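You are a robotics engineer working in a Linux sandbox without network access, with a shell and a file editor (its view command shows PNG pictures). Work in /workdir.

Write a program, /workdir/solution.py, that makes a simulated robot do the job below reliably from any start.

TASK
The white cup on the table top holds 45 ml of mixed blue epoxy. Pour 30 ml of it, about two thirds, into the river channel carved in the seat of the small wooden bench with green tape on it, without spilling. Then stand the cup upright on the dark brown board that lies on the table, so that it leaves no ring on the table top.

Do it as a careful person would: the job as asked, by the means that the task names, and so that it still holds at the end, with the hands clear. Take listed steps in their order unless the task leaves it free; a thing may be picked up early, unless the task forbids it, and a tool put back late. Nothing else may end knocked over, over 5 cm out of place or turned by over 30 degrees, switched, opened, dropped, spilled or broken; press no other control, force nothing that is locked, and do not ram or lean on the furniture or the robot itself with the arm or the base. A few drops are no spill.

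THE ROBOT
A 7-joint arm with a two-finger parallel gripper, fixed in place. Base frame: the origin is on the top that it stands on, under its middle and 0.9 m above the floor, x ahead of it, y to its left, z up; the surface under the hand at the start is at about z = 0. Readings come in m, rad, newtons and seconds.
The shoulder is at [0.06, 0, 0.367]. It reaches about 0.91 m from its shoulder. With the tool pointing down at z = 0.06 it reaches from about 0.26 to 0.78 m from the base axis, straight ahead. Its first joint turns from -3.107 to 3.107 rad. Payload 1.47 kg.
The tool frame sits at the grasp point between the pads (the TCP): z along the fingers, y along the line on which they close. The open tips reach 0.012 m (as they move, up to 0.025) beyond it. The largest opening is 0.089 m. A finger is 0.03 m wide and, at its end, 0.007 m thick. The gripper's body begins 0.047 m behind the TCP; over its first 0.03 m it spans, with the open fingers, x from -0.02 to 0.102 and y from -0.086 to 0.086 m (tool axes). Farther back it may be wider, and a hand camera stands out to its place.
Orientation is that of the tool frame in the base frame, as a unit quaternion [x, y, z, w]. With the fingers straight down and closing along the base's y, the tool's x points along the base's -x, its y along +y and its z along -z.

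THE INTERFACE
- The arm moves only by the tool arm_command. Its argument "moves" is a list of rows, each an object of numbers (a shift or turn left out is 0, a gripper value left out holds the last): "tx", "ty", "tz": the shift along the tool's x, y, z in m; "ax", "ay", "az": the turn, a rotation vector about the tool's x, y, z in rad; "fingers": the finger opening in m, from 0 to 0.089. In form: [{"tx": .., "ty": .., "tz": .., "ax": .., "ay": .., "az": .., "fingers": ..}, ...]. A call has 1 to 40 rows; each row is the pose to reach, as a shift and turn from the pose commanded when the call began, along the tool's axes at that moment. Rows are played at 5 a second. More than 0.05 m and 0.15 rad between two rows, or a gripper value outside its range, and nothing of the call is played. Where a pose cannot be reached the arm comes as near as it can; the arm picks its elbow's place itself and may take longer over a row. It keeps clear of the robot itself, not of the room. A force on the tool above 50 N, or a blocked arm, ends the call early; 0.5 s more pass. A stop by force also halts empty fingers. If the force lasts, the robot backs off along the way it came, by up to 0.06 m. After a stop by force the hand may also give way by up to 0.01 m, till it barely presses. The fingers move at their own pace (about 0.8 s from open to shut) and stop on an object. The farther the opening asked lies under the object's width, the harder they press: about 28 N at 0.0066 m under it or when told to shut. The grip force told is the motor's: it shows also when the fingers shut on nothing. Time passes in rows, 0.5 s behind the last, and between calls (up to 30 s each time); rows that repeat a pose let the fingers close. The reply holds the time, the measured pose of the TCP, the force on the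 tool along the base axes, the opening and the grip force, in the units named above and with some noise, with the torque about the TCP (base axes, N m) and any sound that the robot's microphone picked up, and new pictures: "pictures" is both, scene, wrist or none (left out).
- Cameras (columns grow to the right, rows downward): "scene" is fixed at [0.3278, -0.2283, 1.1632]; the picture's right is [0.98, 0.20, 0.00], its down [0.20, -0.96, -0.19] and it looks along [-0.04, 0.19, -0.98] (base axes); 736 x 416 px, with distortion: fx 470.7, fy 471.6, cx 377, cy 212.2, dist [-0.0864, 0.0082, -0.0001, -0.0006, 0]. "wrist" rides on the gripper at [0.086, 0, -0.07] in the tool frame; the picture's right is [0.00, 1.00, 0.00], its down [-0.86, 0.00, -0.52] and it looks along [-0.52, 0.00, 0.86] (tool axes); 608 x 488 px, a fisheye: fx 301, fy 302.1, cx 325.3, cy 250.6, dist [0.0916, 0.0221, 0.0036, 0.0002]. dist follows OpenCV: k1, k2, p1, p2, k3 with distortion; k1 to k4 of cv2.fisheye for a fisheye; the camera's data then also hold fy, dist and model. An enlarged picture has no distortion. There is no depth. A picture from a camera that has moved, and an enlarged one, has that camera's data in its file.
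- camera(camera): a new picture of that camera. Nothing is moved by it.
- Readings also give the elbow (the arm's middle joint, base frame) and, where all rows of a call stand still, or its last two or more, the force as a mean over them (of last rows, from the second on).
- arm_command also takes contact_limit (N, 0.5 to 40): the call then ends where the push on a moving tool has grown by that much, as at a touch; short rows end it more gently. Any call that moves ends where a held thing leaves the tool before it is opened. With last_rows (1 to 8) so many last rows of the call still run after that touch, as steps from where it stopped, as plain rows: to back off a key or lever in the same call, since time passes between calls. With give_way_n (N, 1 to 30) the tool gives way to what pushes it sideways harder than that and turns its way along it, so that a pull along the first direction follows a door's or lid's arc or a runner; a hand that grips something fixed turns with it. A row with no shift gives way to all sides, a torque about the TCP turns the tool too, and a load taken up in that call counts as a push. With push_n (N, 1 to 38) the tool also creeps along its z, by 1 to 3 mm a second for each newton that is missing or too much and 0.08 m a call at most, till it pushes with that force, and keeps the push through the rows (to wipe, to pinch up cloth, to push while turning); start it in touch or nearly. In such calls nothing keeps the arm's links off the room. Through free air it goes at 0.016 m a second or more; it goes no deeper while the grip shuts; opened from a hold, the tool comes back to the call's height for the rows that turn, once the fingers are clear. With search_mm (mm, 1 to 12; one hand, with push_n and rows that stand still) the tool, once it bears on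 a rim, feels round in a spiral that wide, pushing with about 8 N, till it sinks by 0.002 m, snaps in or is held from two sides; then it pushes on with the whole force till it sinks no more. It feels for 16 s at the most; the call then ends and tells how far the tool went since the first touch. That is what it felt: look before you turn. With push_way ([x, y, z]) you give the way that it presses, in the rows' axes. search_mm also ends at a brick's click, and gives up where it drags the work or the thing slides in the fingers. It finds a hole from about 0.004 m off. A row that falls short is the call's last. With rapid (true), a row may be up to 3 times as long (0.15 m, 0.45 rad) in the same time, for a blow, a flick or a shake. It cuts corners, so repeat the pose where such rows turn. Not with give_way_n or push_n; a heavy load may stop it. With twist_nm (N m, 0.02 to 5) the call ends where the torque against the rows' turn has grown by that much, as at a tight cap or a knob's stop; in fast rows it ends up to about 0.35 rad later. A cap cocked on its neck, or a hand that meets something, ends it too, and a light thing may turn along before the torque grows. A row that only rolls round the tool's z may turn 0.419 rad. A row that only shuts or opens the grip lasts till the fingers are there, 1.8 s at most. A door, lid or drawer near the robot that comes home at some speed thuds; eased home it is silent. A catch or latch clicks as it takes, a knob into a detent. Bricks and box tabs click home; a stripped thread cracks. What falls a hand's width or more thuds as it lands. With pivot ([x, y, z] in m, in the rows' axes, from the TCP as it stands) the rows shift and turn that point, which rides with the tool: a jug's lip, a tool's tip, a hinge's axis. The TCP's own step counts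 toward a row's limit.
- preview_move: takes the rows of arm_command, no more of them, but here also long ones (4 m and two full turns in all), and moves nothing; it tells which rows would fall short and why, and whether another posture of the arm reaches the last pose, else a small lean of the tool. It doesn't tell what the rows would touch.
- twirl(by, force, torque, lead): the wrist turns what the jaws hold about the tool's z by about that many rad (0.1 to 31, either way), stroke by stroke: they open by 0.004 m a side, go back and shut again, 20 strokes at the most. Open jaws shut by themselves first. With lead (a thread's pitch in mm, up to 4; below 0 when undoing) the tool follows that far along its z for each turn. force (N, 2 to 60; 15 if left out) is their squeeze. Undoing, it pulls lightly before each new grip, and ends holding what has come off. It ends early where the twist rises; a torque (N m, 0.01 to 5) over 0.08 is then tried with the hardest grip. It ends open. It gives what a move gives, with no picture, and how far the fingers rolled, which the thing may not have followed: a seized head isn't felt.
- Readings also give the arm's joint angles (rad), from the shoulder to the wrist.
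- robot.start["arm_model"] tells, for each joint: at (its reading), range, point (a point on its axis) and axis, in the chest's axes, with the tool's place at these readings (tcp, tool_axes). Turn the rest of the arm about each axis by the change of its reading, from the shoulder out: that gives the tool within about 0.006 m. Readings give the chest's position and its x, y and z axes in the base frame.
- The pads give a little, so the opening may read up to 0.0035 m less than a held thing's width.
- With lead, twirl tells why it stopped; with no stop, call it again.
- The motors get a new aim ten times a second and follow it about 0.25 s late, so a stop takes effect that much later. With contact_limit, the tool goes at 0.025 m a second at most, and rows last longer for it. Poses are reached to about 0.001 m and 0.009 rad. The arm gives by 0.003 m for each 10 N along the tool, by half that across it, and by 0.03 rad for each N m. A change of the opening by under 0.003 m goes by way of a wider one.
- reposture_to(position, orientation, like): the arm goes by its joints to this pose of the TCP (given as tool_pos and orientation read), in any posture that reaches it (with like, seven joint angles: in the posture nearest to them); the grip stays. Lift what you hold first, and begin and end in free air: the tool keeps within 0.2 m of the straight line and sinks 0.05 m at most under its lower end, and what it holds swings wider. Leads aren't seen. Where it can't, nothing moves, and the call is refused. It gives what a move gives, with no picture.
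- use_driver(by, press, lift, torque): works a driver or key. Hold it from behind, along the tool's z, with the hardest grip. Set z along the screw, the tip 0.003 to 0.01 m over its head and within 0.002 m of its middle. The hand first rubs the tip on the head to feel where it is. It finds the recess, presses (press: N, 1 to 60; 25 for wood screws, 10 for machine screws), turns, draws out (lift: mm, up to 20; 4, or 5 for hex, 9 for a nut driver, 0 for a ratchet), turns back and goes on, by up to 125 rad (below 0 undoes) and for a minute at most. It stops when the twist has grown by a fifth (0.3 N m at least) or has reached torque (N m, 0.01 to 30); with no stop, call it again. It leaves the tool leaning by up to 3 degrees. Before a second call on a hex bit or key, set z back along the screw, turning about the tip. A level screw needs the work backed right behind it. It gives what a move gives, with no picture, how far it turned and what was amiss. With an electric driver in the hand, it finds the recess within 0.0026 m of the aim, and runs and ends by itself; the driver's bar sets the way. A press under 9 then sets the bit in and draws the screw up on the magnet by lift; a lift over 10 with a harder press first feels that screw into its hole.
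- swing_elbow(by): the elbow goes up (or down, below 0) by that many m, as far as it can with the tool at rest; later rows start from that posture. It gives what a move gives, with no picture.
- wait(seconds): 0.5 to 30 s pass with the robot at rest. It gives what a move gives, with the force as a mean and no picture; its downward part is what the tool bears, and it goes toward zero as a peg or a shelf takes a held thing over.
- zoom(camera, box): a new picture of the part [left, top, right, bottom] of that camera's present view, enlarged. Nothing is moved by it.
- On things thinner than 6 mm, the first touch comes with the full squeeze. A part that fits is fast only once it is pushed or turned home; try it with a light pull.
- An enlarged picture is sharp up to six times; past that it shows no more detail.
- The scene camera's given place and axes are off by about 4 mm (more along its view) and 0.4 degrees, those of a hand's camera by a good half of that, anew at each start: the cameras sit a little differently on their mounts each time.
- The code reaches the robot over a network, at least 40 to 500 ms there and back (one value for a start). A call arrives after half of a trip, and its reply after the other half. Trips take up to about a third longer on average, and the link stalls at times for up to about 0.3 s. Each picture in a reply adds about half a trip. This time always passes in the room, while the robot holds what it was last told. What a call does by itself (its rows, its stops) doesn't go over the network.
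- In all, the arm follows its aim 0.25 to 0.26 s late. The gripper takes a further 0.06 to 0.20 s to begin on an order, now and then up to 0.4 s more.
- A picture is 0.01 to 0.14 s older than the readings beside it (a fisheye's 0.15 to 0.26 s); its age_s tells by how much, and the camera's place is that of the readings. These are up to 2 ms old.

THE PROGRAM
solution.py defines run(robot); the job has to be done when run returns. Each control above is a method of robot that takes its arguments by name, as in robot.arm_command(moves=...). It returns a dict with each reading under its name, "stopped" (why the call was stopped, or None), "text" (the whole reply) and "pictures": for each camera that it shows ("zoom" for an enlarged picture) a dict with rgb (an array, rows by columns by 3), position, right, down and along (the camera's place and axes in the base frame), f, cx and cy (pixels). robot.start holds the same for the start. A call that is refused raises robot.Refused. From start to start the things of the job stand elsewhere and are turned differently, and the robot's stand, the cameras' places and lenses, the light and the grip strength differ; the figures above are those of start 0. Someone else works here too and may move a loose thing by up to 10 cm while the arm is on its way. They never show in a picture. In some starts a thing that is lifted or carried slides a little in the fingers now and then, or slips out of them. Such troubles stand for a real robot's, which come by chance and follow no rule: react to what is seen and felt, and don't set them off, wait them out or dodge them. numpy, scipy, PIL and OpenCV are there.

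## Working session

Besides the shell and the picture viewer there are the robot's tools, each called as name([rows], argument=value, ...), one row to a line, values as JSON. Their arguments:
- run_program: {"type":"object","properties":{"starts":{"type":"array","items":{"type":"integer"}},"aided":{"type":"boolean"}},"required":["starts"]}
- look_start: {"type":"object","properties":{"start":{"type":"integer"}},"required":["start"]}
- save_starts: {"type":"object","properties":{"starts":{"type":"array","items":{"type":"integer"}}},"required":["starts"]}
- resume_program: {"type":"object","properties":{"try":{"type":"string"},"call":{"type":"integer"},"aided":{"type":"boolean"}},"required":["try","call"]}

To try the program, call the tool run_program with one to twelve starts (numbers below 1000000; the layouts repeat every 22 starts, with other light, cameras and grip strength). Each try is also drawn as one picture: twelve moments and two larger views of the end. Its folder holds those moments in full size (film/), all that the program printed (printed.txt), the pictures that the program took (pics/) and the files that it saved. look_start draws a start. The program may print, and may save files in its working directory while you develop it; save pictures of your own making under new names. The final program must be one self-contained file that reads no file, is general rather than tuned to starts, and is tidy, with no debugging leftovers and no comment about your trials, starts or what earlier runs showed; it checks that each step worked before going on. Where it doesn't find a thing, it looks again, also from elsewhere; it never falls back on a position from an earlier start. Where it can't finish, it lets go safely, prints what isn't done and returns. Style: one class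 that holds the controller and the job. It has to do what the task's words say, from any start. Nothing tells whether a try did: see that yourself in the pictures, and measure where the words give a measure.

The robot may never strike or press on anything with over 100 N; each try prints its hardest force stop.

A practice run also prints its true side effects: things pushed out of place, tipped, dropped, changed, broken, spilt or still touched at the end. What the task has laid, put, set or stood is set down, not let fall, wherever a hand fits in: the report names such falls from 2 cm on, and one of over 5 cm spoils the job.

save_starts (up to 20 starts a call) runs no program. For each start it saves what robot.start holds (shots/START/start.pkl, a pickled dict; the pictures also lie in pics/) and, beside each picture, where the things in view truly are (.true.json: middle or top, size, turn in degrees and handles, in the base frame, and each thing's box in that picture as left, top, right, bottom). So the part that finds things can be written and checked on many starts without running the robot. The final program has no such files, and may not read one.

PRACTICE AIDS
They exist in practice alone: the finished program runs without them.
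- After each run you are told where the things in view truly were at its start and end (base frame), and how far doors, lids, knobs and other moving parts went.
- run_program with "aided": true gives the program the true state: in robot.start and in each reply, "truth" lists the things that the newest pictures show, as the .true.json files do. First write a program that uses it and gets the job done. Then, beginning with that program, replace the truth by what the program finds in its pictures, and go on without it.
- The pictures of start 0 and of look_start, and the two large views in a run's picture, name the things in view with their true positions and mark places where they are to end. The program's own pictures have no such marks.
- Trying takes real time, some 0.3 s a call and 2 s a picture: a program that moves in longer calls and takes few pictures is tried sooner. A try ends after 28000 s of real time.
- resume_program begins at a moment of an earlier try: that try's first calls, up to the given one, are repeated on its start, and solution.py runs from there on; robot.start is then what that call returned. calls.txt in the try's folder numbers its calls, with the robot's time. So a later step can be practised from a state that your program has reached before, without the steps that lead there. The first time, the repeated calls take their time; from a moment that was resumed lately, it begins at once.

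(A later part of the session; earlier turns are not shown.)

View /workdir/out/a.png

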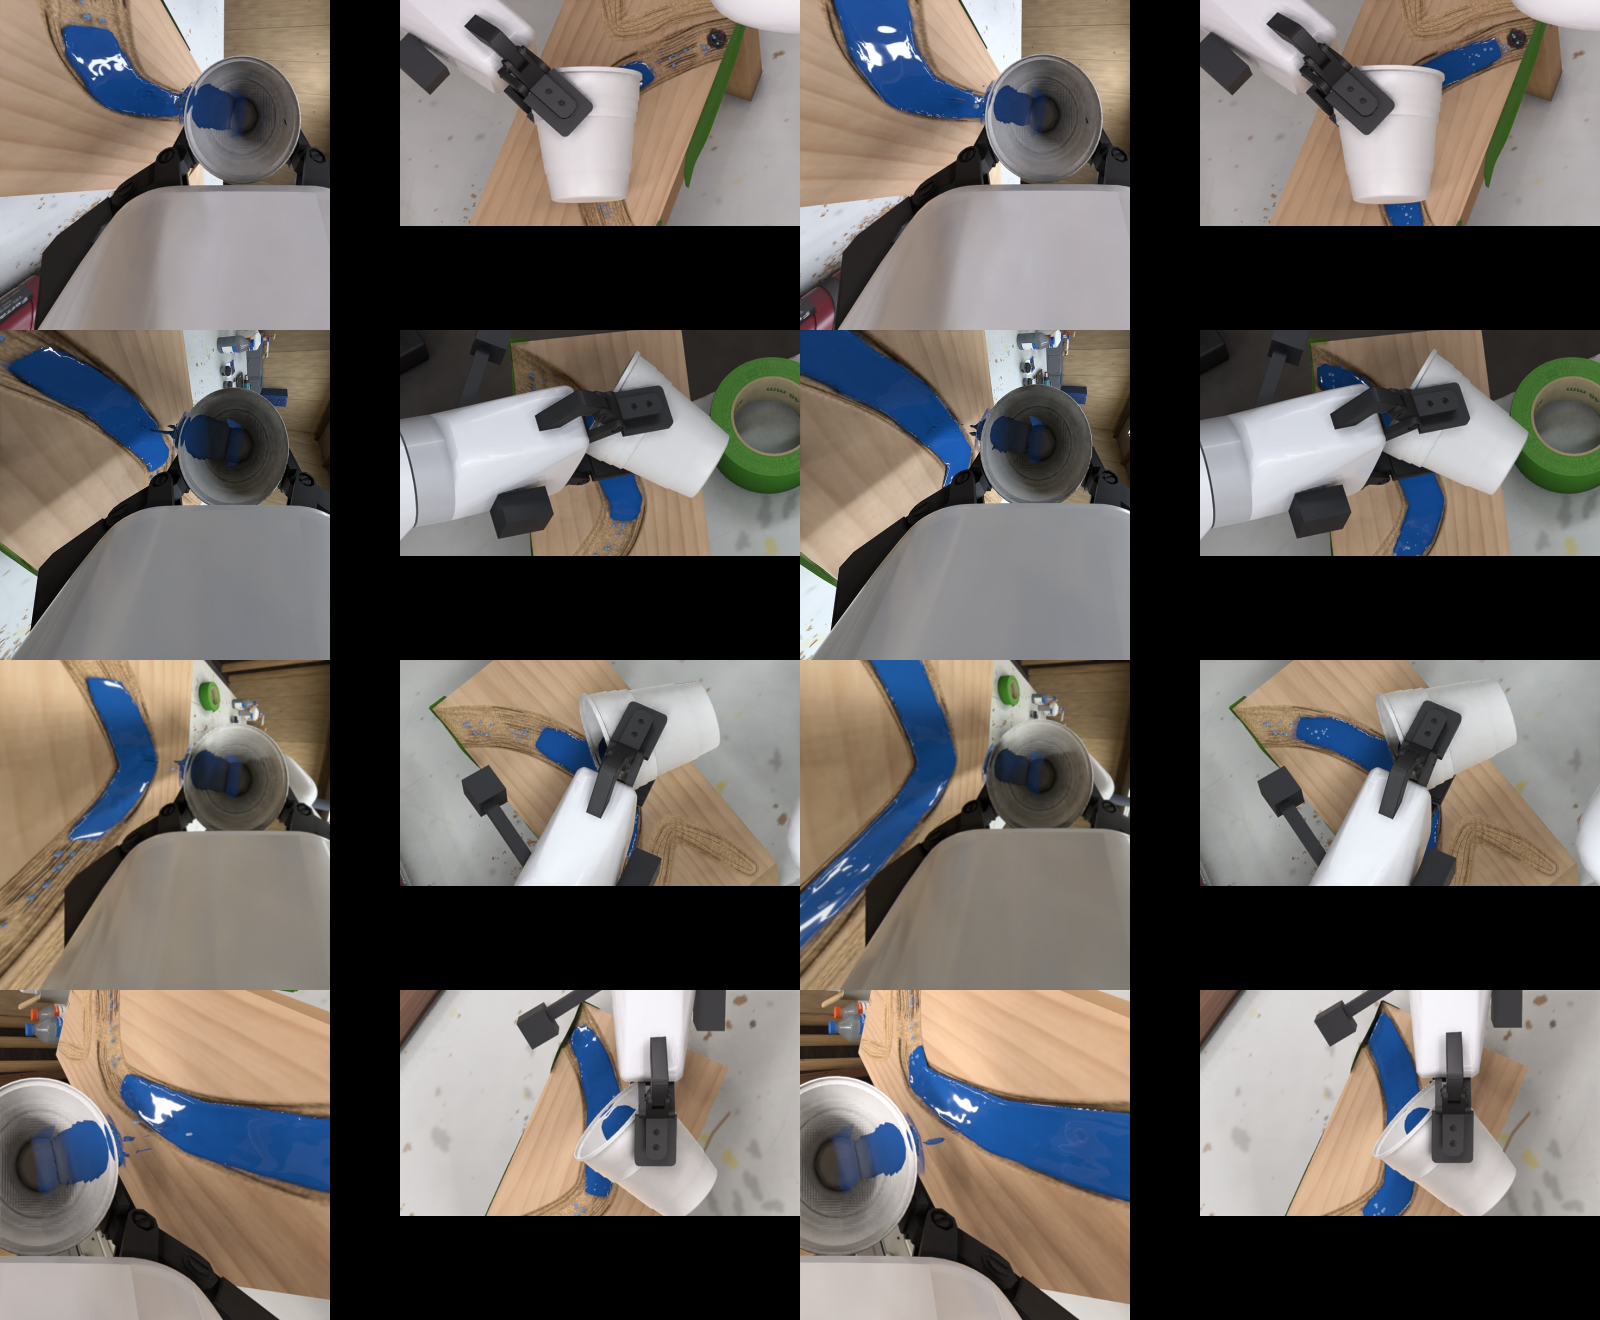

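```bash
cd /workdir; for r in runs/01[5-9]_* runs/02*; do if grep -q -E "slide|left the tool|thud" $r/printed.txt; then echo "== $r"; grep -E "slide|left the tool;? the|thud|tighten" $r/printed.txt | grep -v Trouble | cut -c1-90 | head -14; fi; done
```

```text
== runs/015_start0
   !! stopped 113 stopped in row 10: the held thing left the tool; the commanded pose is n
   !! stopped 211 stopped in row 8: the held thing left the tool; the commanded pose is no
== runs/016_start0
   !! slide 17 35.8 0.0745 0.0738 6.8
   !! slide 23 48.4 0.0738 0.0732 4.6
   !! slide 36 86.5 0.0732 0.0718 0.1
   !! stopped 36 stopped in row 16: the held thing left the tool; the command
== runs/016_start1
   !! slide 16 36.9 0.0745 0.0741 5.4
== runs/016_start10
   !! slide 16 40.2 0.0746 0.0742 7.7
   !! slide 17 43.2 0.0742 0.0734 4.1
   !! slide 23 56.4 0.0734 0.0729 2.5
   !! stopped 23 stopped in row 16: the held thing left the tool; the command
== runs/016_start12
   !! slide 16 31.9 0.0746 0.074 6.2
   !! slide 40 93.2 0.074 0.0735 5.0
   !! slide 56 146.8 0.0735 0.0711 0.0
   !! stopped 56 stopped in row 5: the held thing left the tool; the commande
== runs/016_start6
   !! slide 17 36.3 0.0748 0.0733 3.4
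   !! stopped 17 stopped in row 11: the held thing left the tool; the command
   !! slide 29 56.2 0.0733 0.0728 3.2
   !! stopped 30 stopped in row 5: the held thing left the tool; the commande
== runs/016_start7
   !! slide 16 41.1 0.0758 0.075 7.6
== runs/016_start8
   !! slide 17 36.7 0.0752 0.0743 6.0
   !! slide 30 56.0 0.0743 0.074 4.9
== runs/018_start0
   !! 22 heard: thud
   !! slide 22 57.9 0.0741 0.0721 0.1
   !! stopped 22 stopped in row 11: the held thing left the tool; the command
   !! slide 24 61.2 0.0721 0.0688 0.2
   !! tighten 24 (0.0721, 0.2) 0.0689 0.0688 0.2
== runs/018_start10
   !! slide 47 144.9 0.0745 0.0732 3.8
   !! slide 48 146.9 0.0732 0.0715 7.9
   !! tighten 48 (0.0732, 3.8) 0.0689 0.0715 7.9
   !! slide 51 152.6 0.0715 0.0707 5.9
   !! slide 52 154.6 0.0707 0.0688 8.6
   !! tighten 52 (0.0707, 5.9) 0.0658 0.0688 8.6
   !! slide 113 1223.9 0.0751 0.0741 7.6
   !! slide 114 1225.9 0.0741 0.0717 9.0
   !! tighten 114 (0.0741, 7.6) 0.0689 0.0717 9.0
== runs/018_start12
   !! slide 22 56.8 0.074 0.0722 2.4
   !! slide 23 58.7 0.0722 0.0705 5.2
   !! tighten 23 (0.0722, 2.4) 0.0689 0.0705 5.2
   !! slide 52 139.7 0.0705 0.0698 3.0
   !! slide 53 141.9 0.0698 0.0682 6.9
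   !! tighten 53 (0.0698, 3.0) 0.0658 0.0682 6.9
== runs/018_start14
   !! slide 57 155.2 0.0736 0.0725 3.3
   !! slide 58 157.1 0.0725 0.0707 7.5
   !! tighten 58 (0.0725, 3.3) 0.0689 0.0707 7.5
== runs/018_start6
   !! slide 16 41.7 0.075 0.0739 7.3
   !! slide 17 43.5 0.0739 0.0718 8.0
   !! tighten 17 (0.0739, 7.3) 0.0689 0.0718 8.0
   !! slide 18 46.4 0.0718 0.071 7.0
== runs/019_start18
   !! slide 73 610.9 0.0741 0.0711 7.7
   !! tighten 73 (0.0741, 6.0) 0.0689 0.0711 7.7
== runs/019_start2
   !! slide 16 36.7 0.0745 0.0739 7.9
== runs/019_start20
   !! slide 17 38.5 0.0748 0.0732 2.7
   !! slide 18 40.4 0.0732 0.071 7.4
   !! tighten 18 (0.0732, 2.7) 0.0689 0.071 7.4
   !! slide 23 50.9 0.071 0.0702 4.5
   !! slide 24 52.8 0.0702 0.0684 7.2
   !! tighten 24 (0.0702, 4.5) 0.0658 0.0684 7.2
   !! slide 32 68.3 0.0682 0.0673 4.5
   !! slide 33 70.2 0.0673 0.0655 8.3
   !! tighten 33 (0.0673, 4.5) 0.0627 0.0655 8.3
   !! slide 63 140.7 0.0655 0.0639 3.7
   !! slide 64 142.6 0.0639 0.0626 7.4
   !! tighten 64 (0.0639, 3.7) 0.0596 0.0626 7.4
   !! slide 70 151.8 0.0622 0.0615 4.1
   !! tighten 71 (0.0615, 4.1) 0.0565 0.0598 7.9
== runs/019_start7
   !! slide 33 89.3 0.0755 0.0746 6.8
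== runs/019_start8
   !! slide 16 38.4 0.0754 0.0747 6.4
   !! slide 17 41.3 0.0747 0.0738 4.2
   !! slide 18 43.2 0.0738 0.0711 8.9
   !! tighten 18 (0.0738, 4.2) 0.0689 0.0711 8.9
   !! slide 24 53.9 0.0711 0.0688 10.0
   !! tighten 24 (0.0711, 8.9) 0.0658 0.0688 10.0
   !! slide 30 67.0 0.0688 0.0675 7.1
   !! slide 31 68.9 0.0675 0.0656 10.5
   !! tighten 31 (0.0675, 7.1) 0.0627 0.0656 10.5
   !! slide 54 127.8 0.0656 0.0647 5.2
   !! slide 55 129.7 0.0647 0.0633 11.3
   !! tighten 55 (0.0647, 5.2) 0.0596 0.0633 11.3
== runs/020_start0
   !! slide 17 46.2 0.0742 0.0734 6.7
   !! slide 22 56.6 0.0734 0.0725 0.1
   !! stopped 22 stopped in row 19: the held thing left the tool; the command
   !! tighten 23 (0.0725, 0.1) sq 6.0 0.0689 0.0688 0.1
   !! stopped 59 stopped in row 17: the held thing left the tool; the command
   !! tighten 60 (0.0736, 0.1) sq 5.3 0.0689 0.0686 0.0
== runs/020_start10
   !! slide 22 64.2 0.0745 0.0736 4.2
   !! tighten 28 (0.0736, 3.8) sq 3.9 0.0689 0.0716 7.4
   !! slide 40 98.3 0.0716 0.0702 4.8
   !! stopped 55 stopped in row 17: the held thing left the tool; the command
   !! tighten 60 (0.07, 3.8) sq 4.0 0.0658 0.068 7.8
== runs/020_start12
   !! slide 22 58.3 0.0742 0.0732 4.9
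   !! stopped 38 stopped in row 20: the held thing left the tool; the command
   !! tighten 39 (0.0753, 0.1) sq 3.7 0.0689 0.0692 0.1
== runs/020_start14
   !! slide 22 57.0 0.0739 0.0716 0.0
   !! stopped 22 stopped in row 17: the held thing left the tool; the command
   !! tighten 23 (0.0716, 0.0) sq 8.5 0.0689 0.0687 0.1
   !! slide 56 128.8 0.0731 0.0725 0.1
   !! stopped 56 stopped in row 10: the held thing left the tool; the command
   !! tighten 57 (0.0725, 0.1) sq 7.2 0.0689 0.0692 0.2
== runs/020_start20
   !! slide 17 42.9 0.0746 0.0735 3.0
   !! tighten 20 (0.0735, 3.0) sq 3.1 0.0689 0.0705 6.5
   !! slide 59 130.2 0.0703 0.0695 3.9
== runs/020_start23
   !! slide 16 46.4 0.0742 0.0735 5.5
   !! slide 47 123.8 0.074 0.0731 3.9
== runs/020_start24
   !! slide 16 41.2 0.0753 0.0746 7.1
== runs/020_start6
   !! slide 16 39.1 0.075 0.0743 7.5
   !! slide 22 52.3 0.0743 0.0732 4.4
   !! 51 heard: thud
   !! slide 51 118.4 0.0732 0.0718 0.0
   !! stopped 51 stopped in row 11: the held thing left the tool; the command
   !! tighten 52 (0.0718, 0.0) sq 6.7 0.0689 0.0686 0.1
== runs/020_start8
   !! slide 34 84.4 0.0747 0.0736 4.2
== runs/022_start12
   !! slide 22 51.9 0.0744 0.0729 3.9
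   !! stopped 22 stopped in row 10: the held thing left the tool; the command
   !! tighten 27 (0.0729, 3.6) sq 5.0 0.0689 0.0704 6.8
   !! 32 heard: thud
   !! slide 32 67.5 0.0704 0.0685 0.0
   !! stopped 32 stopped in row 14: the held thing left the tool; the command
   !! tighten 33 (0.0685, 0.0) sq 9.8 0.0658 0.0652 0.1
== runs/022_start2
   !! slide 16 36.8 0.0749 0.0742 8.2
```

```bash
cd /workdir; ls runs/022_start12/film; python3 - <<'E'
import cv2, numpy as np
ims=[cv2.imread(f'runs/022_start12/pics/{n}') for n in sorted(__import__('os').listdir('runs/022_start12/pics')) if n.endswith('wrist.png') and int(n[:3]) in range(14,42)]
print(len(ims), [n for n in sorted(__import__('os').listdir('runs/022_start12/pics')) if n.endswith('png')][:30])
ims=ims[:6]
while len(ims)<6: ims.append(ims[0]*0)
cv2.imwrite('out/a.png',np.vstack([np.hstack(ims[:3]),np.hstack(ims[3:6])]))
E
```

```text
00_0s.png
01_15s.png
02_36s.png
03_52s.png
04_68s.png
05_90s.png
06_105s.png
07_120s.png
08_140s.png
09_160s.png
10_181s.png
11_200s.png
6 ['000_scene.png', '000_wrist.png', '001_scene.png', '002_wrist.png', '005_scene.png', '006_wrist.png', '009_wrist.png', '010_zoom.png', '013_wrist.png', '014_zoom.png', '018_wrist.png', '019_zoom.png', '023_wrist.png', '024_zoom.png', '025_scene.png', '026_wrist.png', '031_wrist.png', '032_zoom.png', '035_wrist.png', '036_zoom.png', '037_scene.png', '038_wrist.png', '046_scene.png', '047_wrist.png', '050_scene.png', '051_wrist.png', '054_wrist.png', '055_zoom.png', '060_scene.png', '061_wrist.png']
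```

View /workdir/out/a.png

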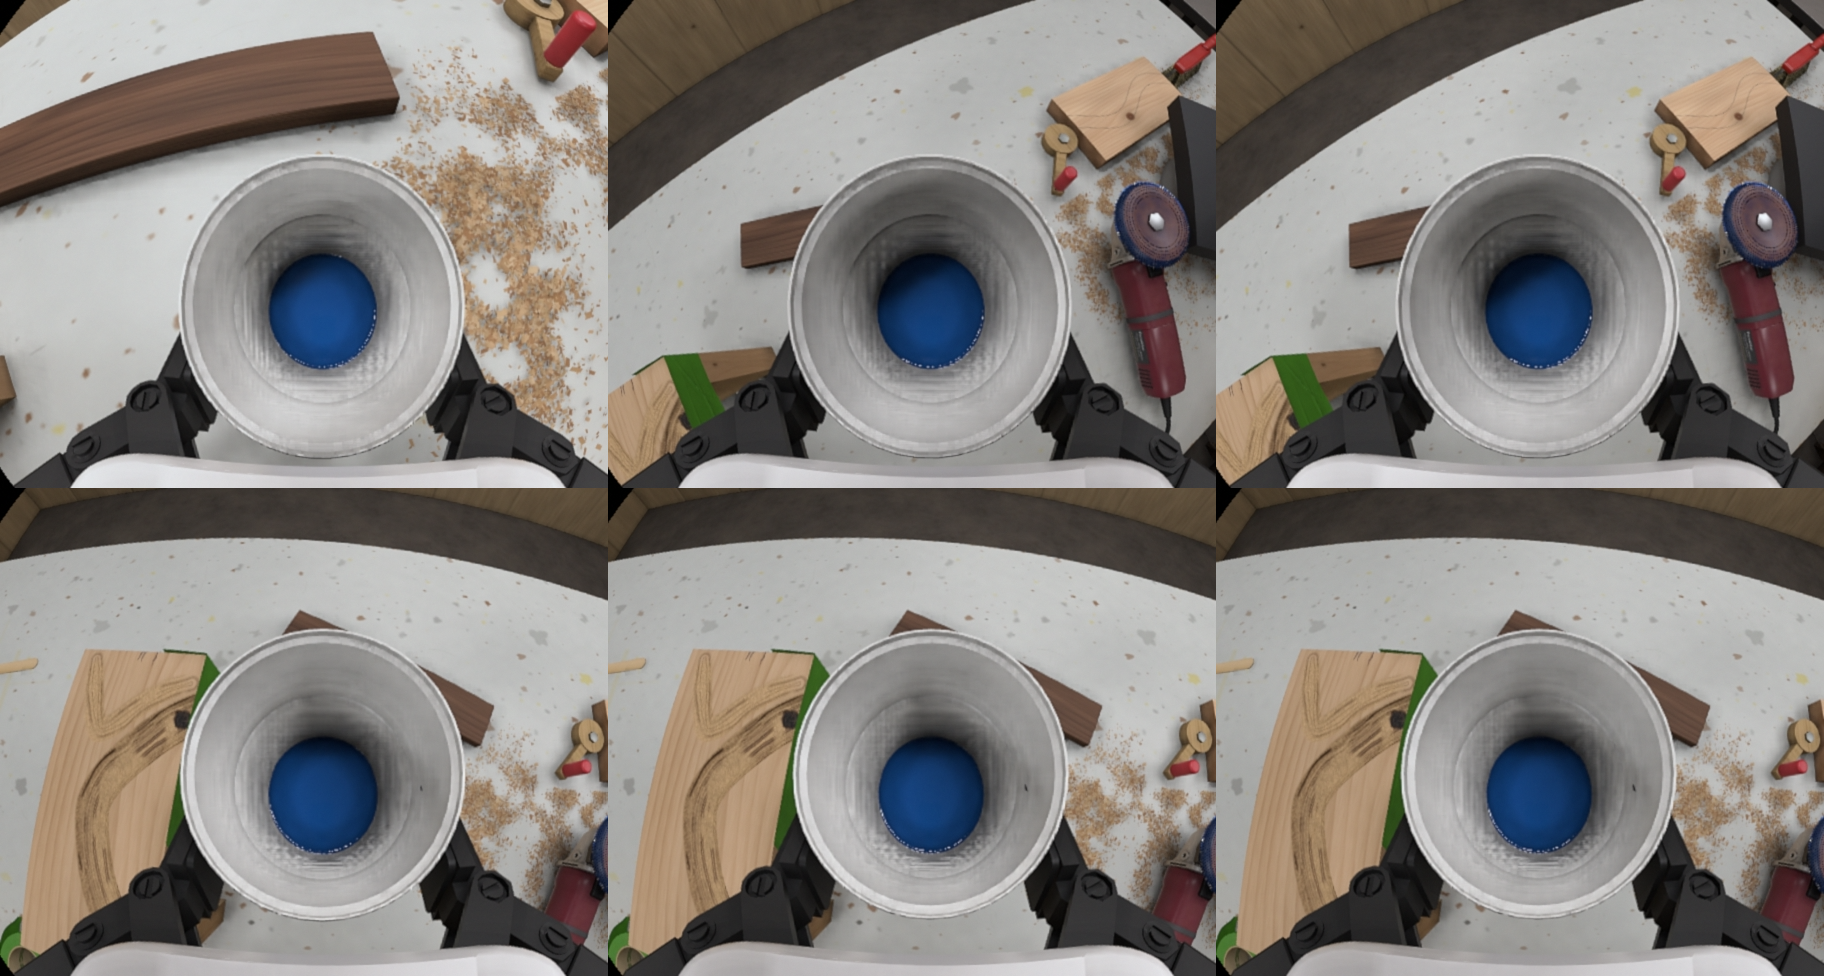

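```bash
cd /workdir; for r in runs/01[6-9]_start{0,6,8,10,12,14,20} runs/02*_start{0,6,8,10,12,14,20}; do [ -f $r/say.txt ] || continue; echo "== $r $(grep -o 'pitch [0-9]*' $r/say.txt | tr '\n' ' ')"; grep -E "gauge" $r/say.txt | sed -E 's/full [0-9.]+ //; s/bench.*//; s/gauge [0-9.]+//' | awk 'NR>1' | python3 -c "
import sys,re
last=None
for l in sys.stdin:
    m=re.search(r'hold \[(.*?)\]',l)
    if not m: continue
    h=[float(x) for x in m.group(1).split()]
    if last is None or max(abs(a-b) for a,b in zip(h,last))>1.5: print('  ',l.strip()[:150]); last=h
"; grep -E "f 0\.[0-2] " $r/log.txt 2>/dev/null | grep arm_command | grep -E "gap 0.0[67]" | head -2 | cut -c1-150; done
```

```text
== runs/017_start0 pitch 45 
== runs/018_start0 pitch 45 pitch 45 pitch 45 pitch 45 pitch 37 pitch 45 pitch 37 pitch 45 pitch 37 pitch 45 
   [ 15   39.0]  bias 0.00 hold [-16.9   0.6  66.2] up [ 0.709  0.003 -0.706] | gap 0.0745 f 9.3 | held [ 1.2 -1.9  0. ] tilt 0.0/0
22 57.9 arm_command gap 0.0721 f 0.1 pos [0.5615, -0.1106, 0.32] F [0.2, -1.2, 0.2] [([0.539, -0.058, 0.036], 79)]
24 61.2 arm_command gap 0.0688 f 0.2 pos [0.5627, -0.1069, 0.3198] F [0.1, 0.6, -0.4] [([0.535, -0.066, 0.034], 81)]
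== runs/017_start6 pitch 37 
== runs/018_start6 pitch 37 
   [ 15   38.2]  bias 0.00 hold [-16.3  -0.4  65.4] up [ 0.794  0.003 -0.608] | gap 0.075 f 8.8 | held [-0.8  0.8 -0. ] tilt 0.0/0
   [ 45  114.2]  bias -0.32 hold [-17.9  -0.8  65.3] up [ 0.806  0.    -0.593] | gap 0.071 f 6.8 | held [-1.1  0.4 -0.3] tilt 0.4/0
== runs/019_start8 pitch 45 
   [ 15   35.0]  hold [-16.5  -0.3  65.9] up [ 0.704  0.004 -0.711] | gap 0.0754 f 7.6 | held [-1.1 -2.   0. ] tilt 0.0/0
   [ 22   43.2]  hold [-19.4   0.1  64.9] up [ 0.746  0.009 -0.666] | gap 0.0711 f 8.9 | held [-0.7 -2.5  0.2] tilt 3.5/3
   [ 36   75.9]  hold [-23.6   0.3  63. ] up [ 0.769 -0.016 -0.639] | gap 0.0656 f 10.3 | held [-1.3 -2.7 -0.8] tilt 2.7/3
   [ 58  132.4]  hold [-25.3   0.4  57.8] up [ 0.788 -0.04  -0.615] | gap 0.0626 f 11.0 | held [-1.6 -3.1 -1.6] tilt 2.6/3
   [ 96  209.3]  hold [-25.6  -0.2  53.8] up [ 0.797 -0.032 -0.603] | gap 0.0621 f 8.6 | held [-2.9 -1.7 -1.8] tilt 0.5/1
== runs/018_start10 pitch 28 pitch 45 
   [ 15   45.8]  bias 0.00 hold [-12.5  -0.1  61.3] up [ 0.884  0.001 -0.467] | gap 0.0749 f 7.3 | held [0.8 2.1 0. ] tilt 0.0/0
   [ 54  154.6]  bias 2.77 hold [-14.1   0.3  52.2] up [ 0.932  0.012 -0.362] | gap 0.0688 f 8.6 | held [ 2.4  1.3 -0.9] tilt 6.0/4
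   [ 57  159.4]  bias 2.77 hold [-12.5   0.7  52.4] up [ 0.919  0.023 -0.393] | gap 0.0688 f 7.9 | held [ 3.2  1.3 -0.2] tilt 2.2/2
   [108 1211.7]  bias 2.77 hold [-16.1  -0.1  64.9] up [ 0.704  0.004 -0.71 ] | gap 0.089 f 0.1 | held [-0.6  0.7  0. ] tilt 0.0/0
   [112 1218.1]  bias 2.77 hold [-15.1   0.2  66.6] up [ 0.708 -0.003 -0.706] | gap 0.0751 f 6.6 | held [1.1 0.4 0. ] tilt 0.0/0
   [123 1239.8]  bias 2.77 hold [-16.4  -0.5  68.8] up [ 0.727 -0.012 -0.686] | gap 0.0717 f 8.9 | held [ 0.4  0.1 -1.9] tilt 1.7/0
== runs/017_start12 pitch 45 
== runs/018_start12 pitch 45 pitch 45 
   [ 15   38.2]  bias 0.00 hold [-17.2  -0.1  66.6] up [ 0.708 -0.001 -0.707] | gap 0.0743 f 7.5 | held [1.6 0.5 0. ] tilt 0.0/0
   [ 28   66.9]  bias 0.00 hold [-27.9  -0.9  63.2] up [ 0.829 -0.033 -0.558] | gap 0.0705 f 5.7 | held [1.6 3.2 0.3] tilt 11.2/12
   [ 58  147.8]  bias 3.13 hold [-30.1  -1.1  64.7] up [ 0.842 -0.015 -0.54 ] | gap 0.0682 f 6.3 | held [ 3.4  1.  -1.1] tilt 2.1/3
   [112 1188.2]  bias 3.13 hold [-14.2  -1.2  66.5] up [ 0.71   0.002 -0.704] | gap 0.0886 f 0.0 | held [1.6 0.6 0. ] tilt 0.0/0
   [116 1193.7]  bias 3.13 hold [-16.4   0.2  66.3] up [ 0.705 -0.003 -0.709] | gap 0.0745 f 6.8 | held [1.7 0.5 0. ] tilt 0.0/0
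== runs/018_start14 pitch 45 
   [ 15   39.5]  bias 0.00 hold [-15.3   0.5  66.5] up [ 0.706 -0.001 -0.708] | gap 0.0742 f 8.6 | held [ 0.2  1.7 -0. ] tilt 0.0/0
   [ 37   94.3]  bias 1.91 hold [-17.9  -0.1  63.7] up [ 0.713  0.039 -0.7  ] | gap 0.0736 f 4.6 | held [ 0.6  2.  -0.2] tilt 1.4/2
   [ 63  163.8]  bias 1.91 hold [-21.9   0.4  61.1] up [ 0.745  0.003 -0.668] | gap 0.0703 f 6.6 | held [ 1.   2.4 -1.1] tilt 3.4/4
== runs/019_start20 pitch 45 
   [ 15   32.4]  hold [-16.6   0.5  65.5] up [ 0.707  0.004 -0.707] | gap 0.0748 f 6.5 | held [-1.  -0.7  0. ] tilt 0.0/0
   [ 22   40.4]  hold [-20.    0.2  61.2] up [ 0.739 -0.002 -0.673] | gap 0.071 f 7.4 | held [-2.  -0.4 -0.8] tilt 2.8/3
   [ 29   59.8]  hold [-21.    1.3  56.1] up [ 0.747  0.    -0.665] | gap 0.0684 f 7.4 | held [-0.5 -1.6 -1.6] tilt 0.7/1
   [ 39   78.8]  hold [-22.8   1.   53.6] up [ 0.733  0.018 -0.68 ] | gap 0.0655 f 7.7 | held [-0.1 -2.2 -1.8] tilt 1.7/2
   [ 69  148.7]  hold [-28.    0.3  48.2] up [ 0.796 -0.004 -0.606] | gap 0.0622 f 5.6 | held [-2.6 -0.  -1.4] tilt 5.8/5
== runs/020_start0 pitch 45 pitch 45 
   [ 15   40.5]  hold [-16.6   0.5  66. ] up [ 0.704 -0.001 -0.711] sq 5.4 | gap 0.0742 f 8.9 | held [ 0.8 -1.6  0. ] tilt 0.0/0
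   [ 19   46.2]  hold [-18.8   0.5  64.7] up [ 0.719  0.018 -0.695] sq 5.1 | gap 0.0734 f 6.7 | held [ 1.2 -2.  -1.2] tilt 1.4/2
   [ 37   93.0]  hold [-20.2  -9.9  65.5] up [ 0.707 -0.004 -0.708] sq -10.8 | gap 0.0891 f 0.0 | held [-6.5 -4.  -3. ] tilt 0.0/7
   [ 41   98.0]  hold [-18.8  -1.2  65.9] up [ 0.708  0.006 -0.706] sq 5.8 | gap 0.0731 f 4.8 | held [-4.3 -2.2 -3. ] tilt 0.0/7
22 56.6 arm_command gap 0.0725 f 0.1 pos [0.4003, -0.2562, 0.3219] F [0.0, -0.6, 0.1] [([0.392, -0.244, 0.25], 7)]
59 131.0 arm_command gap 0.0736 f 0.1 pos [0.3326, -0.2703, 0.2883] F [0.0, 0.4, 0.0] [([0.334, -0.254, 0.234], 83)]
== runs/020_start6 pitch 37 pitch 37 
   [ 15   35.1]  hold [-14.8  -0.6  66. ] up [ 0.799  0.    -0.602] sq 5.1 | gap 0.075 f 9.3 | held [-1.   0.6  0. ] tilt 0.0/0
   [ 27   58.6]  hold [-17.6  -0.5  62.3] up [ 0.832 -0.026 -0.554] sq 5.2 | gap 0.0732 f 4.2 | held [-0.6  0.6 -0.4] tilt 3.7/4
   [ 66  157.2]  hold [-17.   -1.6  60.7] up [ 0.796 -0.007 -0.605] sq -10.9 | gap 0.0888 f 0.0 | held [0. 2. 0.] tilt 0.0/0
   [ 70  162.4]  hold [-15.9  -0.7  64.8] up [ 0.799  0.004 -0.601] sq 4.5 | gap 0.075 f 8.1 | held [-0.5  2.2  0. ] tilt 0.0/0
51 118.4 arm_command gap 0.0718 f 0.0 pos [0.7382, 0.2945, 0.319] F [0.2, 0.0, 0.1] [([0.711, 0.274, 0.055], 33)]
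== runs/020_start8 pitch 45 
   [ 15   37.0]  hold [-15.8   0.2  66.3] up [ 0.707 -0.001 -0.708] sq 4.8 | gap 0.0752 f 7.6 | held [-0.7 -1.9  0. ] tilt 0.0/0
   [ 42   99.7]  hold [-19.9   0.4  63.9] up [ 0.719  0.005 -0.695] sq 4.3 | gap 0.0736 f 4.2 | held [-0.4 -2.2 -0.5] tilt 0.3/0
== runs/021_start8 
== runs/020_start10 pitch 28 
   [ 15   40.4]  hold [-13.8   0.3  61.1] up [ 0.883  0.004 -0.469] sq 4.3 | gap 0.0746 f 6.5 | held [-0.3  1.7  0. ] tilt 0.0/0
   [ 27   71.0]  hold [-16.7   1.2  57.5] up [ 0.919 -0.005 -0.395] sq 3.9 | gap 0.0736 f 3.8 | held [ 2.1  1.7 -0.2] tilt 4.4/4
   [ 49  119.9]  hold [-21.1   0.9  53.7] up [ 0.921  0.    -0.39 ] sq 5.5 | gap 0.0702 f 4.5 | held [ 2.4  1.3 -1.6] tilt 0.6/1
   [ 59  140.5]  hold [-23.6   0.8  48.3] up [ 0.944  0.002 -0.329] sq 4.0 | gap 0.07 f 3.8 | held [1.5 1.4 0.4] tilt 4.0/2
   [ 88  202.3]  hold [-25.1   1.2  45. ] up [ 0.952 -0.01  -0.307] sq 5.1 | gap 0.0675 f 6.1 | held [ 1.3  1.5 -0.1] tilt 1.5/1
== runs/020_start12 pitch 45 pitch 37 pitch 37 pitch 37 pitch 37 
   [ 15   42.0]  hold [-16.9  -0.3  66.2] up [ 0.711  0.006 -0.703] sq 5.2 | gap 0.0744 f 7.4 | held [1.3 0.2 0. ] tilt 0.0/0
   [ 27   65.8]  hold [-18.1  -1.1  64.2] up [ 0.805  0.004 -0.593] sq 5.6 | gap 0.0732 f 4.9 | held [1.3 2.5 0.4] tilt 2.8/3
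38 92.5 arm_command gap 0.0753 f 0.1 pos [0.5944, -0.5803, 0.2749] F [0.4, -0.3, -0.5] [([0.619, -0.598, 0.235], 80)]
== runs/022_start12 pitch 45 pitch 45 pitch 45 pitch 45 pitch 45 
   [ 15   35.8]  hold [-17.5  -0.2  67.5] up [ 0.709  0.003 -0.705] sq 5.1 | gap 0.0747 f 7.6 | held [2.  0.4 0. ] tilt 0.0/0
   [ 26   55.2]  hold [-22.5  -0.6  65.5] up [ 0.768  0.003 -0.641] sq 5.0 | gap 0.0729 f 3.6 | held [ 2.1  0.7 -0. ] tilt 5.1/6
32 67.5 arm_command gap 0.0685 f 0.0 pos [0.5236, -0.5146, 0.321] F [0.0, -1.2, 0.0] [([0.436, -0.396, 0.042], 68)]
== runs/020_start14 pitch 45 pitch 45 
   [ 15   40.6]  hold [-14.8   0.4  66. ] up [ 0.71   0.005 -0.704] sq 6.0 | gap 0.0742 f 7.5 | held [ 0.3  2.4 -0. ] tilt 0.0/0
22 57.0 arm_command gap 0.0716 f 0.0 pos [0.3505, -0.3349, 0.3211] F [0.9, 0.0, 0.6] [([0.337, -0.338, 0.247], 0)]
56 128.8 arm_command gap 0.0725 f 0.1 pos [0.3476, -0.336, 0.2882] F [0.6, -0.6, -0.4] [([0.344, -0.368, 0.234], 82)]
== runs/020_start20 pitch 45 
   [ 15   35.5]  hold [-16.8  -0.   66.2] up [ 0.707 -0.003 -0.707] sq 5.0 | gap 0.0746 f 7.6 | held [-1.8 -0.1 -0. ] tilt 0.0/0
   [ 19   42.9]  hold [-23.9   0.1  61.8] up [ 0.797 -0.025 -0.603] sq 3.1 | gap 0.0735 f 3.0 | held [-1.9  0.  -0.4] tilt 8.0/8
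   [ 55  123.6]  hold [-24.5   0.8  59.1] up [ 0.815 -0.033 -0.579] sq 5.4 | gap 0.0703 f 5.4 | held [-2.6 -0.8 -2.2] tilt 2.0/2
```

```bash
cd /workdir; for r in 018_start0 020_start0 020_start14 020_start6 022_start12; do echo == $r; ls runs/$r/film | tr '\n' ' '; echo; awk '($1>=16 && $1<=27) || ($1>=49 && $1<=54 && "'$r'"=="020_start6")' runs/$r/log.txt | cut -c1-170; done; cat runs/020_start14/calls.txt | sed -n 20,28p; cat dev/lib.py | head -30
```

```text
== 018_start0
00_0s.png 01_29s.png 02_45s.png 03_97s.png 04_118s.png 05_161s.png 06_206s.png 07_244s.png 08_277s.png 09_333s.png 10_369s.png 11_423s.png 
16 42.4 arm_command gap 0.0741 f 7.8 pos [0.6405, 0.1036, 0.0858] F [-0.1, 0.2, -0.6] [([0.637, 0.122, 0.067], 0)]
17 45.2 arm_command gap 0.0741 f 8.0 pos [0.6397, 0.103, 0.3211] F [-0.4, -0.6, -0.6] [([0.636, 0.122, 0.302], 0)]
22 57.9 arm_command gap 0.0721 f 0.1 pos [0.5615, -0.1106, 0.32] F [0.2, -1.2, 0.2] [([0.539, -0.058, 0.036], 79)]
23 59.5 wait gap 0.0721 f 0.2 pos [0.5627, -0.1069, 0.3199] F [-0.6, -0.7, -0.1] [([0.535, -0.066, 0.034], 81)]
24 61.2 arm_command gap 0.0688 f 0.2 pos [0.5627, -0.1069, 0.3198] F [0.1, 0.6, -0.4] [([0.535, -0.066, 0.034], 81)]
25 63.2 arm_command gap 0.0888 f 0.1 pos [0.5627, -0.1069, 0.3198] F [0.1, -0.8, 0.4] [([0.535, -0.066, 0.034], 81)]
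26 66.0 arm_command gap 0.0888 f 0.0 pos [0.5695, -0.1602, 0.3738] F [-0.4, -0.2, 0.5] [([0.535, -0.066, 0.034], 81)]
27 67.4 arm_command gap 0.0888 f 0.2 pos [0.5694, -0.1598, 0.3735] F [0.5, 0.4, 0.2] [([0.535, -0.066, 0.034], 81)]
== 020_start0
00_0s.png 01_18s.png 02_36s.png 03_57s.png 04_64s.png 05_88s.png 06_98s.png 07_110s.png 08_125s.png 09_149s.png 10_154s.png 11_169s.png 
16 43.4 arm_command gap 0.0742 f 8.4 pos [0.6401, 0.1031, 0.0856] F [-0.1, 0.2, -0.6] [([0.636, 0.122, 0.067], 0)]
17 46.2 arm_command gap 0.0734 f 6.7 pos [0.6399, 0.1018, 0.3208] F [-0.8, -0.4, -1.4] [([0.635, 0.122, 0.303], 2)]
22 56.6 arm_command gap 0.0725 f 0.1 pos [0.4003, -0.2562, 0.3219] F [0.0, -0.6, 0.1] [([0.392, -0.244, 0.25], 7)]
23 58.2 grip gap 0.0688 f 0.1 pos [0.4022, -0.2541, 0.3222] F [-0.6, -0.7, -0.1] [([0.392, -0.244, 0.25], 7)]
24 60.2 grip gap 0.0891 f 0.0 pos [0.4022, -0.2542, 0.3221] F [0.6, -0.4, 0.0] [([0.392, -0.244, 0.25], 7)]
25 63.0 arm_command gap 0.0891 f 0.1 pos [0.4033, -0.3083, 0.3745] F [0.4, 0.2, 0.5] [([0.392, -0.244, 0.25], 7)]
26 64.3 arm_command gap 0.0891 f 0.1 pos [0.4033, -0.3081, 0.3743] F [-0.5, -0.1, 0.4] [([0.392, -0.244, 0.25], 7)]
== 020_start14
00_0s.png 01_20s.png 02_36s.png 03_57s.png 04_83s.png 05_94s.png 06_104s.png 07_121s.png 08_137s.png 09_153s.png 10_163s.png 11_180s.png 
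16 43.3 arm_command gap 0.0739 f 7.1 pos [0.4683, 0.0433, 0.0856] F [0.1, 0.5, -0.4] [([0.465, 0.026, 0.067], 0)]
17 46.1 arm_command gap 0.0739 f 6.6 pos [0.4678, 0.0432, 0.3213] F [1.0, -0.2, -0.5] [([0.465, 0.026, 0.302], 0)]
22 57.0 arm_command gap 0.0716 f 0.0 pos [0.3505, -0.3349, 0.3211] F [0.9, 0.0, 0.6] [([0.337, -0.338, 0.247], 0)]
23 58.5 grip gap 0.0687 f 0.1 pos [0.3504, -0.3348, 0.321] F [0.5, 0.5, 0.2] [([0.337, -0.338, 0.247], 0)]
24 60.5 grip gap 0.0887 f 0.1 pos [0.3504, -0.3348, 0.3209] F [-0.1, -0.4, -0.3] [([0.337, -0.338, 0.247], 0)]
25 63.2 arm_command gap 0.0887 f 0.1 pos [0.3691, -0.285, 0.374] F [-1.1, 0.1, 1.0] [([0.337, -0.338, 0.247], 0)]
26 64.6 arm_command gap 0.0887 f 0.1 pos [0.3691, -0.2851, 0.3739] F [-0.5, 0.7, 0.2] [([0.337, -0.338, 0.247], 0)]
== 020_start6
00_0s.png 01_14s.png 02_35s.png 03_44s.png 04_59s.png 05_79s.png 06_99s.png 07_118s.png 08_141s.png 09_152s.png 10_175s.png 11_198s.png 
16 39.1 arm_command gap 0.0743 f 7.5 pos [0.4855, 0.0158, 0.0844] F [0.1, -0.5, 0.1] [([0.478, 0.027, 0.065], 0)]
17 42.0 arm_command gap 0.0743 f 7.5 pos [0.4865, 0.0135, 0.3217] F [0.0, -0.1, 0.2] [([0.479, 0.025, 0.303], 0)]
22 52.3 arm_command gap 0.0732 f 4.4 pos [0.5352, 0.3819, 0.319] F [0.9, -1.0, -0.1] [([0.531, 0.397, 0.303], 4)]
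25 58.6 wait gap 0.0732 f 4.2 pos [0.5352, 0.3817, 0.3189] F [0.3, 0.3, 0.6] [([0.531, 0.397, 0.303], 4)]
51 118.4 arm_command gap 0.0718 f 0.0 pos [0.7382, 0.2945, 0.319] F [0.2, 0.0, 0.1] [([0.711, 0.274, 0.055], 33)]
52 120.0 grip gap 0.0686 f 0.1 pos [0.737, 0.2956, 0.3189] F [-0.1, 0.3, 0.1] [([0.709, 0.251, 0.047], 0)]
53 122.1 grip gap 0.0888 f 0.0 pos [0.737, 0.2955, 0.3189] F [0.7, 0.4, 0.7] [([0.709, 0.251, 0.047], 0)]
54 124.9 arm_command gap 0.0888 f 0.1 pos [0.721, 0.2345, 0.3604] F [0.0, 0.3, 0.5] [([0.709, 0.251, 0.047], 0)]
== 022_start12
00_0s.png 01_15s.png 02_36s.png 03_52s.png 04_68s.png 05_90s.png 06_105s.png 07_120s.png 08_140s.png 09_160s.png 10_181s.png 11_200s.png 
16 39.8 arm_command gap 0.0744 f 6.9 pos [0.3178, -0.4652, 0.0856] F [0.6, 0.5, -1.6] [([0.299, -0.469, 0.065], 0)]
17 42.7 arm_command gap 0.0744 f 6.4 pos [0.3159, -0.466, 0.3222] F [0.2, -0.6, -1.0] [([0.297, -0.47, 0.302], 0)]
22 51.9 arm_command gap 0.0729 f 3.9 pos [0.4034, -0.5163, 0.3225] F [-0.5, 1.2, -0.6] [([0.389, -0.534, 0.302], 6)]
23 53.5 arm_command gap 0.0729 f 4.0 pos [0.4038, -0.5149, 0.3224] F [0.0, -0.1, -0.5] [([0.389, -0.532, 0.302], 6)]
24 55.2 wait gap 0.0729 f 3.6 pos [0.4037, -0.5149, 0.3224] F [0.2, 0.0, -0.9] [([0.389, -0.532, 0.302], 6)]
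27 58.5 grip gap 0.0704 f 6.8 pos [0.4037, -0.515, 0.3222] F [0.0, 0.4, 1.0] [([0.389, -0.533, 0.301], 6)]
20 46.9 s camera
21 47.1 s camera
22 57.0 s arm_command
23 58.5 s arm_command
24 60.5 s arm_command
25 63.2 s arm_command
26 64.6 s arm_command
27 64.7 s camera
28 64.8 s camera
import pickle,sys,json,time,glob,os
exec(''.join(open(f).read() for f in ('src/a_head.py','src/b_geom.py','src/c_vision.py','src/c_fine.py')),globals())
sys.path.insert(0,'dev')
from tile import tile
np.set_printoptions(precision=4,suppress=True,linewidth=200)
def load(f): return pickle.load(open(f,'rb'))
def truth(s):
    T={x['name']:x for f in ('scene','wrist') for x in json.load(open(f'shots/{s%22}/pics/000_{f}.true.json'))['things']}
    return (np.array(T['mixing cup']['centre'][:2]),np.r_[T['model bench']['centre'][:2],T['model bench']['yaw']*DEG],
      np.r_[T['walnut offcut']['centre'][:2],(T['walnut offcut']['yaw']+90)*DEG])
def err(p,t,period=1):
    d=rotate(about_z(-t[2]),np.r_[(p-t)[:2],0])*1000
    return f"{d[0]:5.1f} {d[1]:5.1f} {wrap(period*(p[2]-t[2]))/period/DEG:4.1f}"
```

```bash
cd /workdir; cp -r src /tmp/src_v3; cat dev/t24.py; cat dev/tile.py; cat /tmp/sub.py
```

```text
import sys,re
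src=''.join(open(f'src/{f}.py').read() for f in ('a_head','b_geom','c_vision','c_fine','d_class','e_plan','f_job'))
sides=sys.argv[1]
src=src.replace('np.linspace(-66, 66, 5 if coarse else 7) * DEG',f'np.array({sides}) * DEG').replace('0.5 * (side / (90 * DEG)) ** 2','0 * side')
exec(open('dev/lib.py').read()); exec(src)
class R: pass
for s in range(22):
    r=R(); r.start=load(f'shots/{s}/start.pkl')
    j=EpoxyJob(r); c,j.bench,j.board=truth(s); j.cup=np.r_[c,0]
    m,rad=body_balls(j.arm,j.joints[None],HAND)
    j.map_clutter([make_view(r.start['pictures'][k],m[0],rad) for k in ('scene','wrist')])
    t=time.time(); P=j.plan_grasps()
    if not P: print(s,'NONE'); continue
    p=P[0]; q=p['pour']
    print(s,f"total {p['total']:.2f} grasp {p['cost']:.2f} pour {q['cost']:.2f} place {p['place']['cost']:.2f} pitch {p['pitch']/DEG:.0f} side {(q['way']-q['facing'])/DEG:.0f} share {q['share']} t {time.time()-t:.1f}",flush=True)
import sys,cv2,numpy as np
def tile(ims,cols,scale=1.0):
    h=max(i.shape[0] for i in ims); w=max(i.shape[1] for i in ims)
    ims=[cv2.copyMakeBorder(i,0,h-i.shape[0],0,w-i.shape[1],0) for i in ims]
    while len(ims)%cols: ims.append(np.zeros_like(ims[0]))
    o=np.vstack([np.hstack(ims[i:i+cols]) for i in range(0,len(ims),cols)])
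    return cv2.resize(o,None,fx=scale,fy=scale,interpolation=cv2.INTER_AREA) if scale!=1 else o
if __name__=='__main__':
    out,cols,scale=sys.argv[1],int(sys.argv[2]),float(sys.argv[3])
    cv2.imwrite(out,tile([cv2.imread(f) for f in sys.argv[4:]],cols,scale))
def sub(path, old, new):
    s=open(path).read(); assert s.count(old)==1, (path, old, s.count(old)); open(path,'w').write(s.replace(old,new))
```

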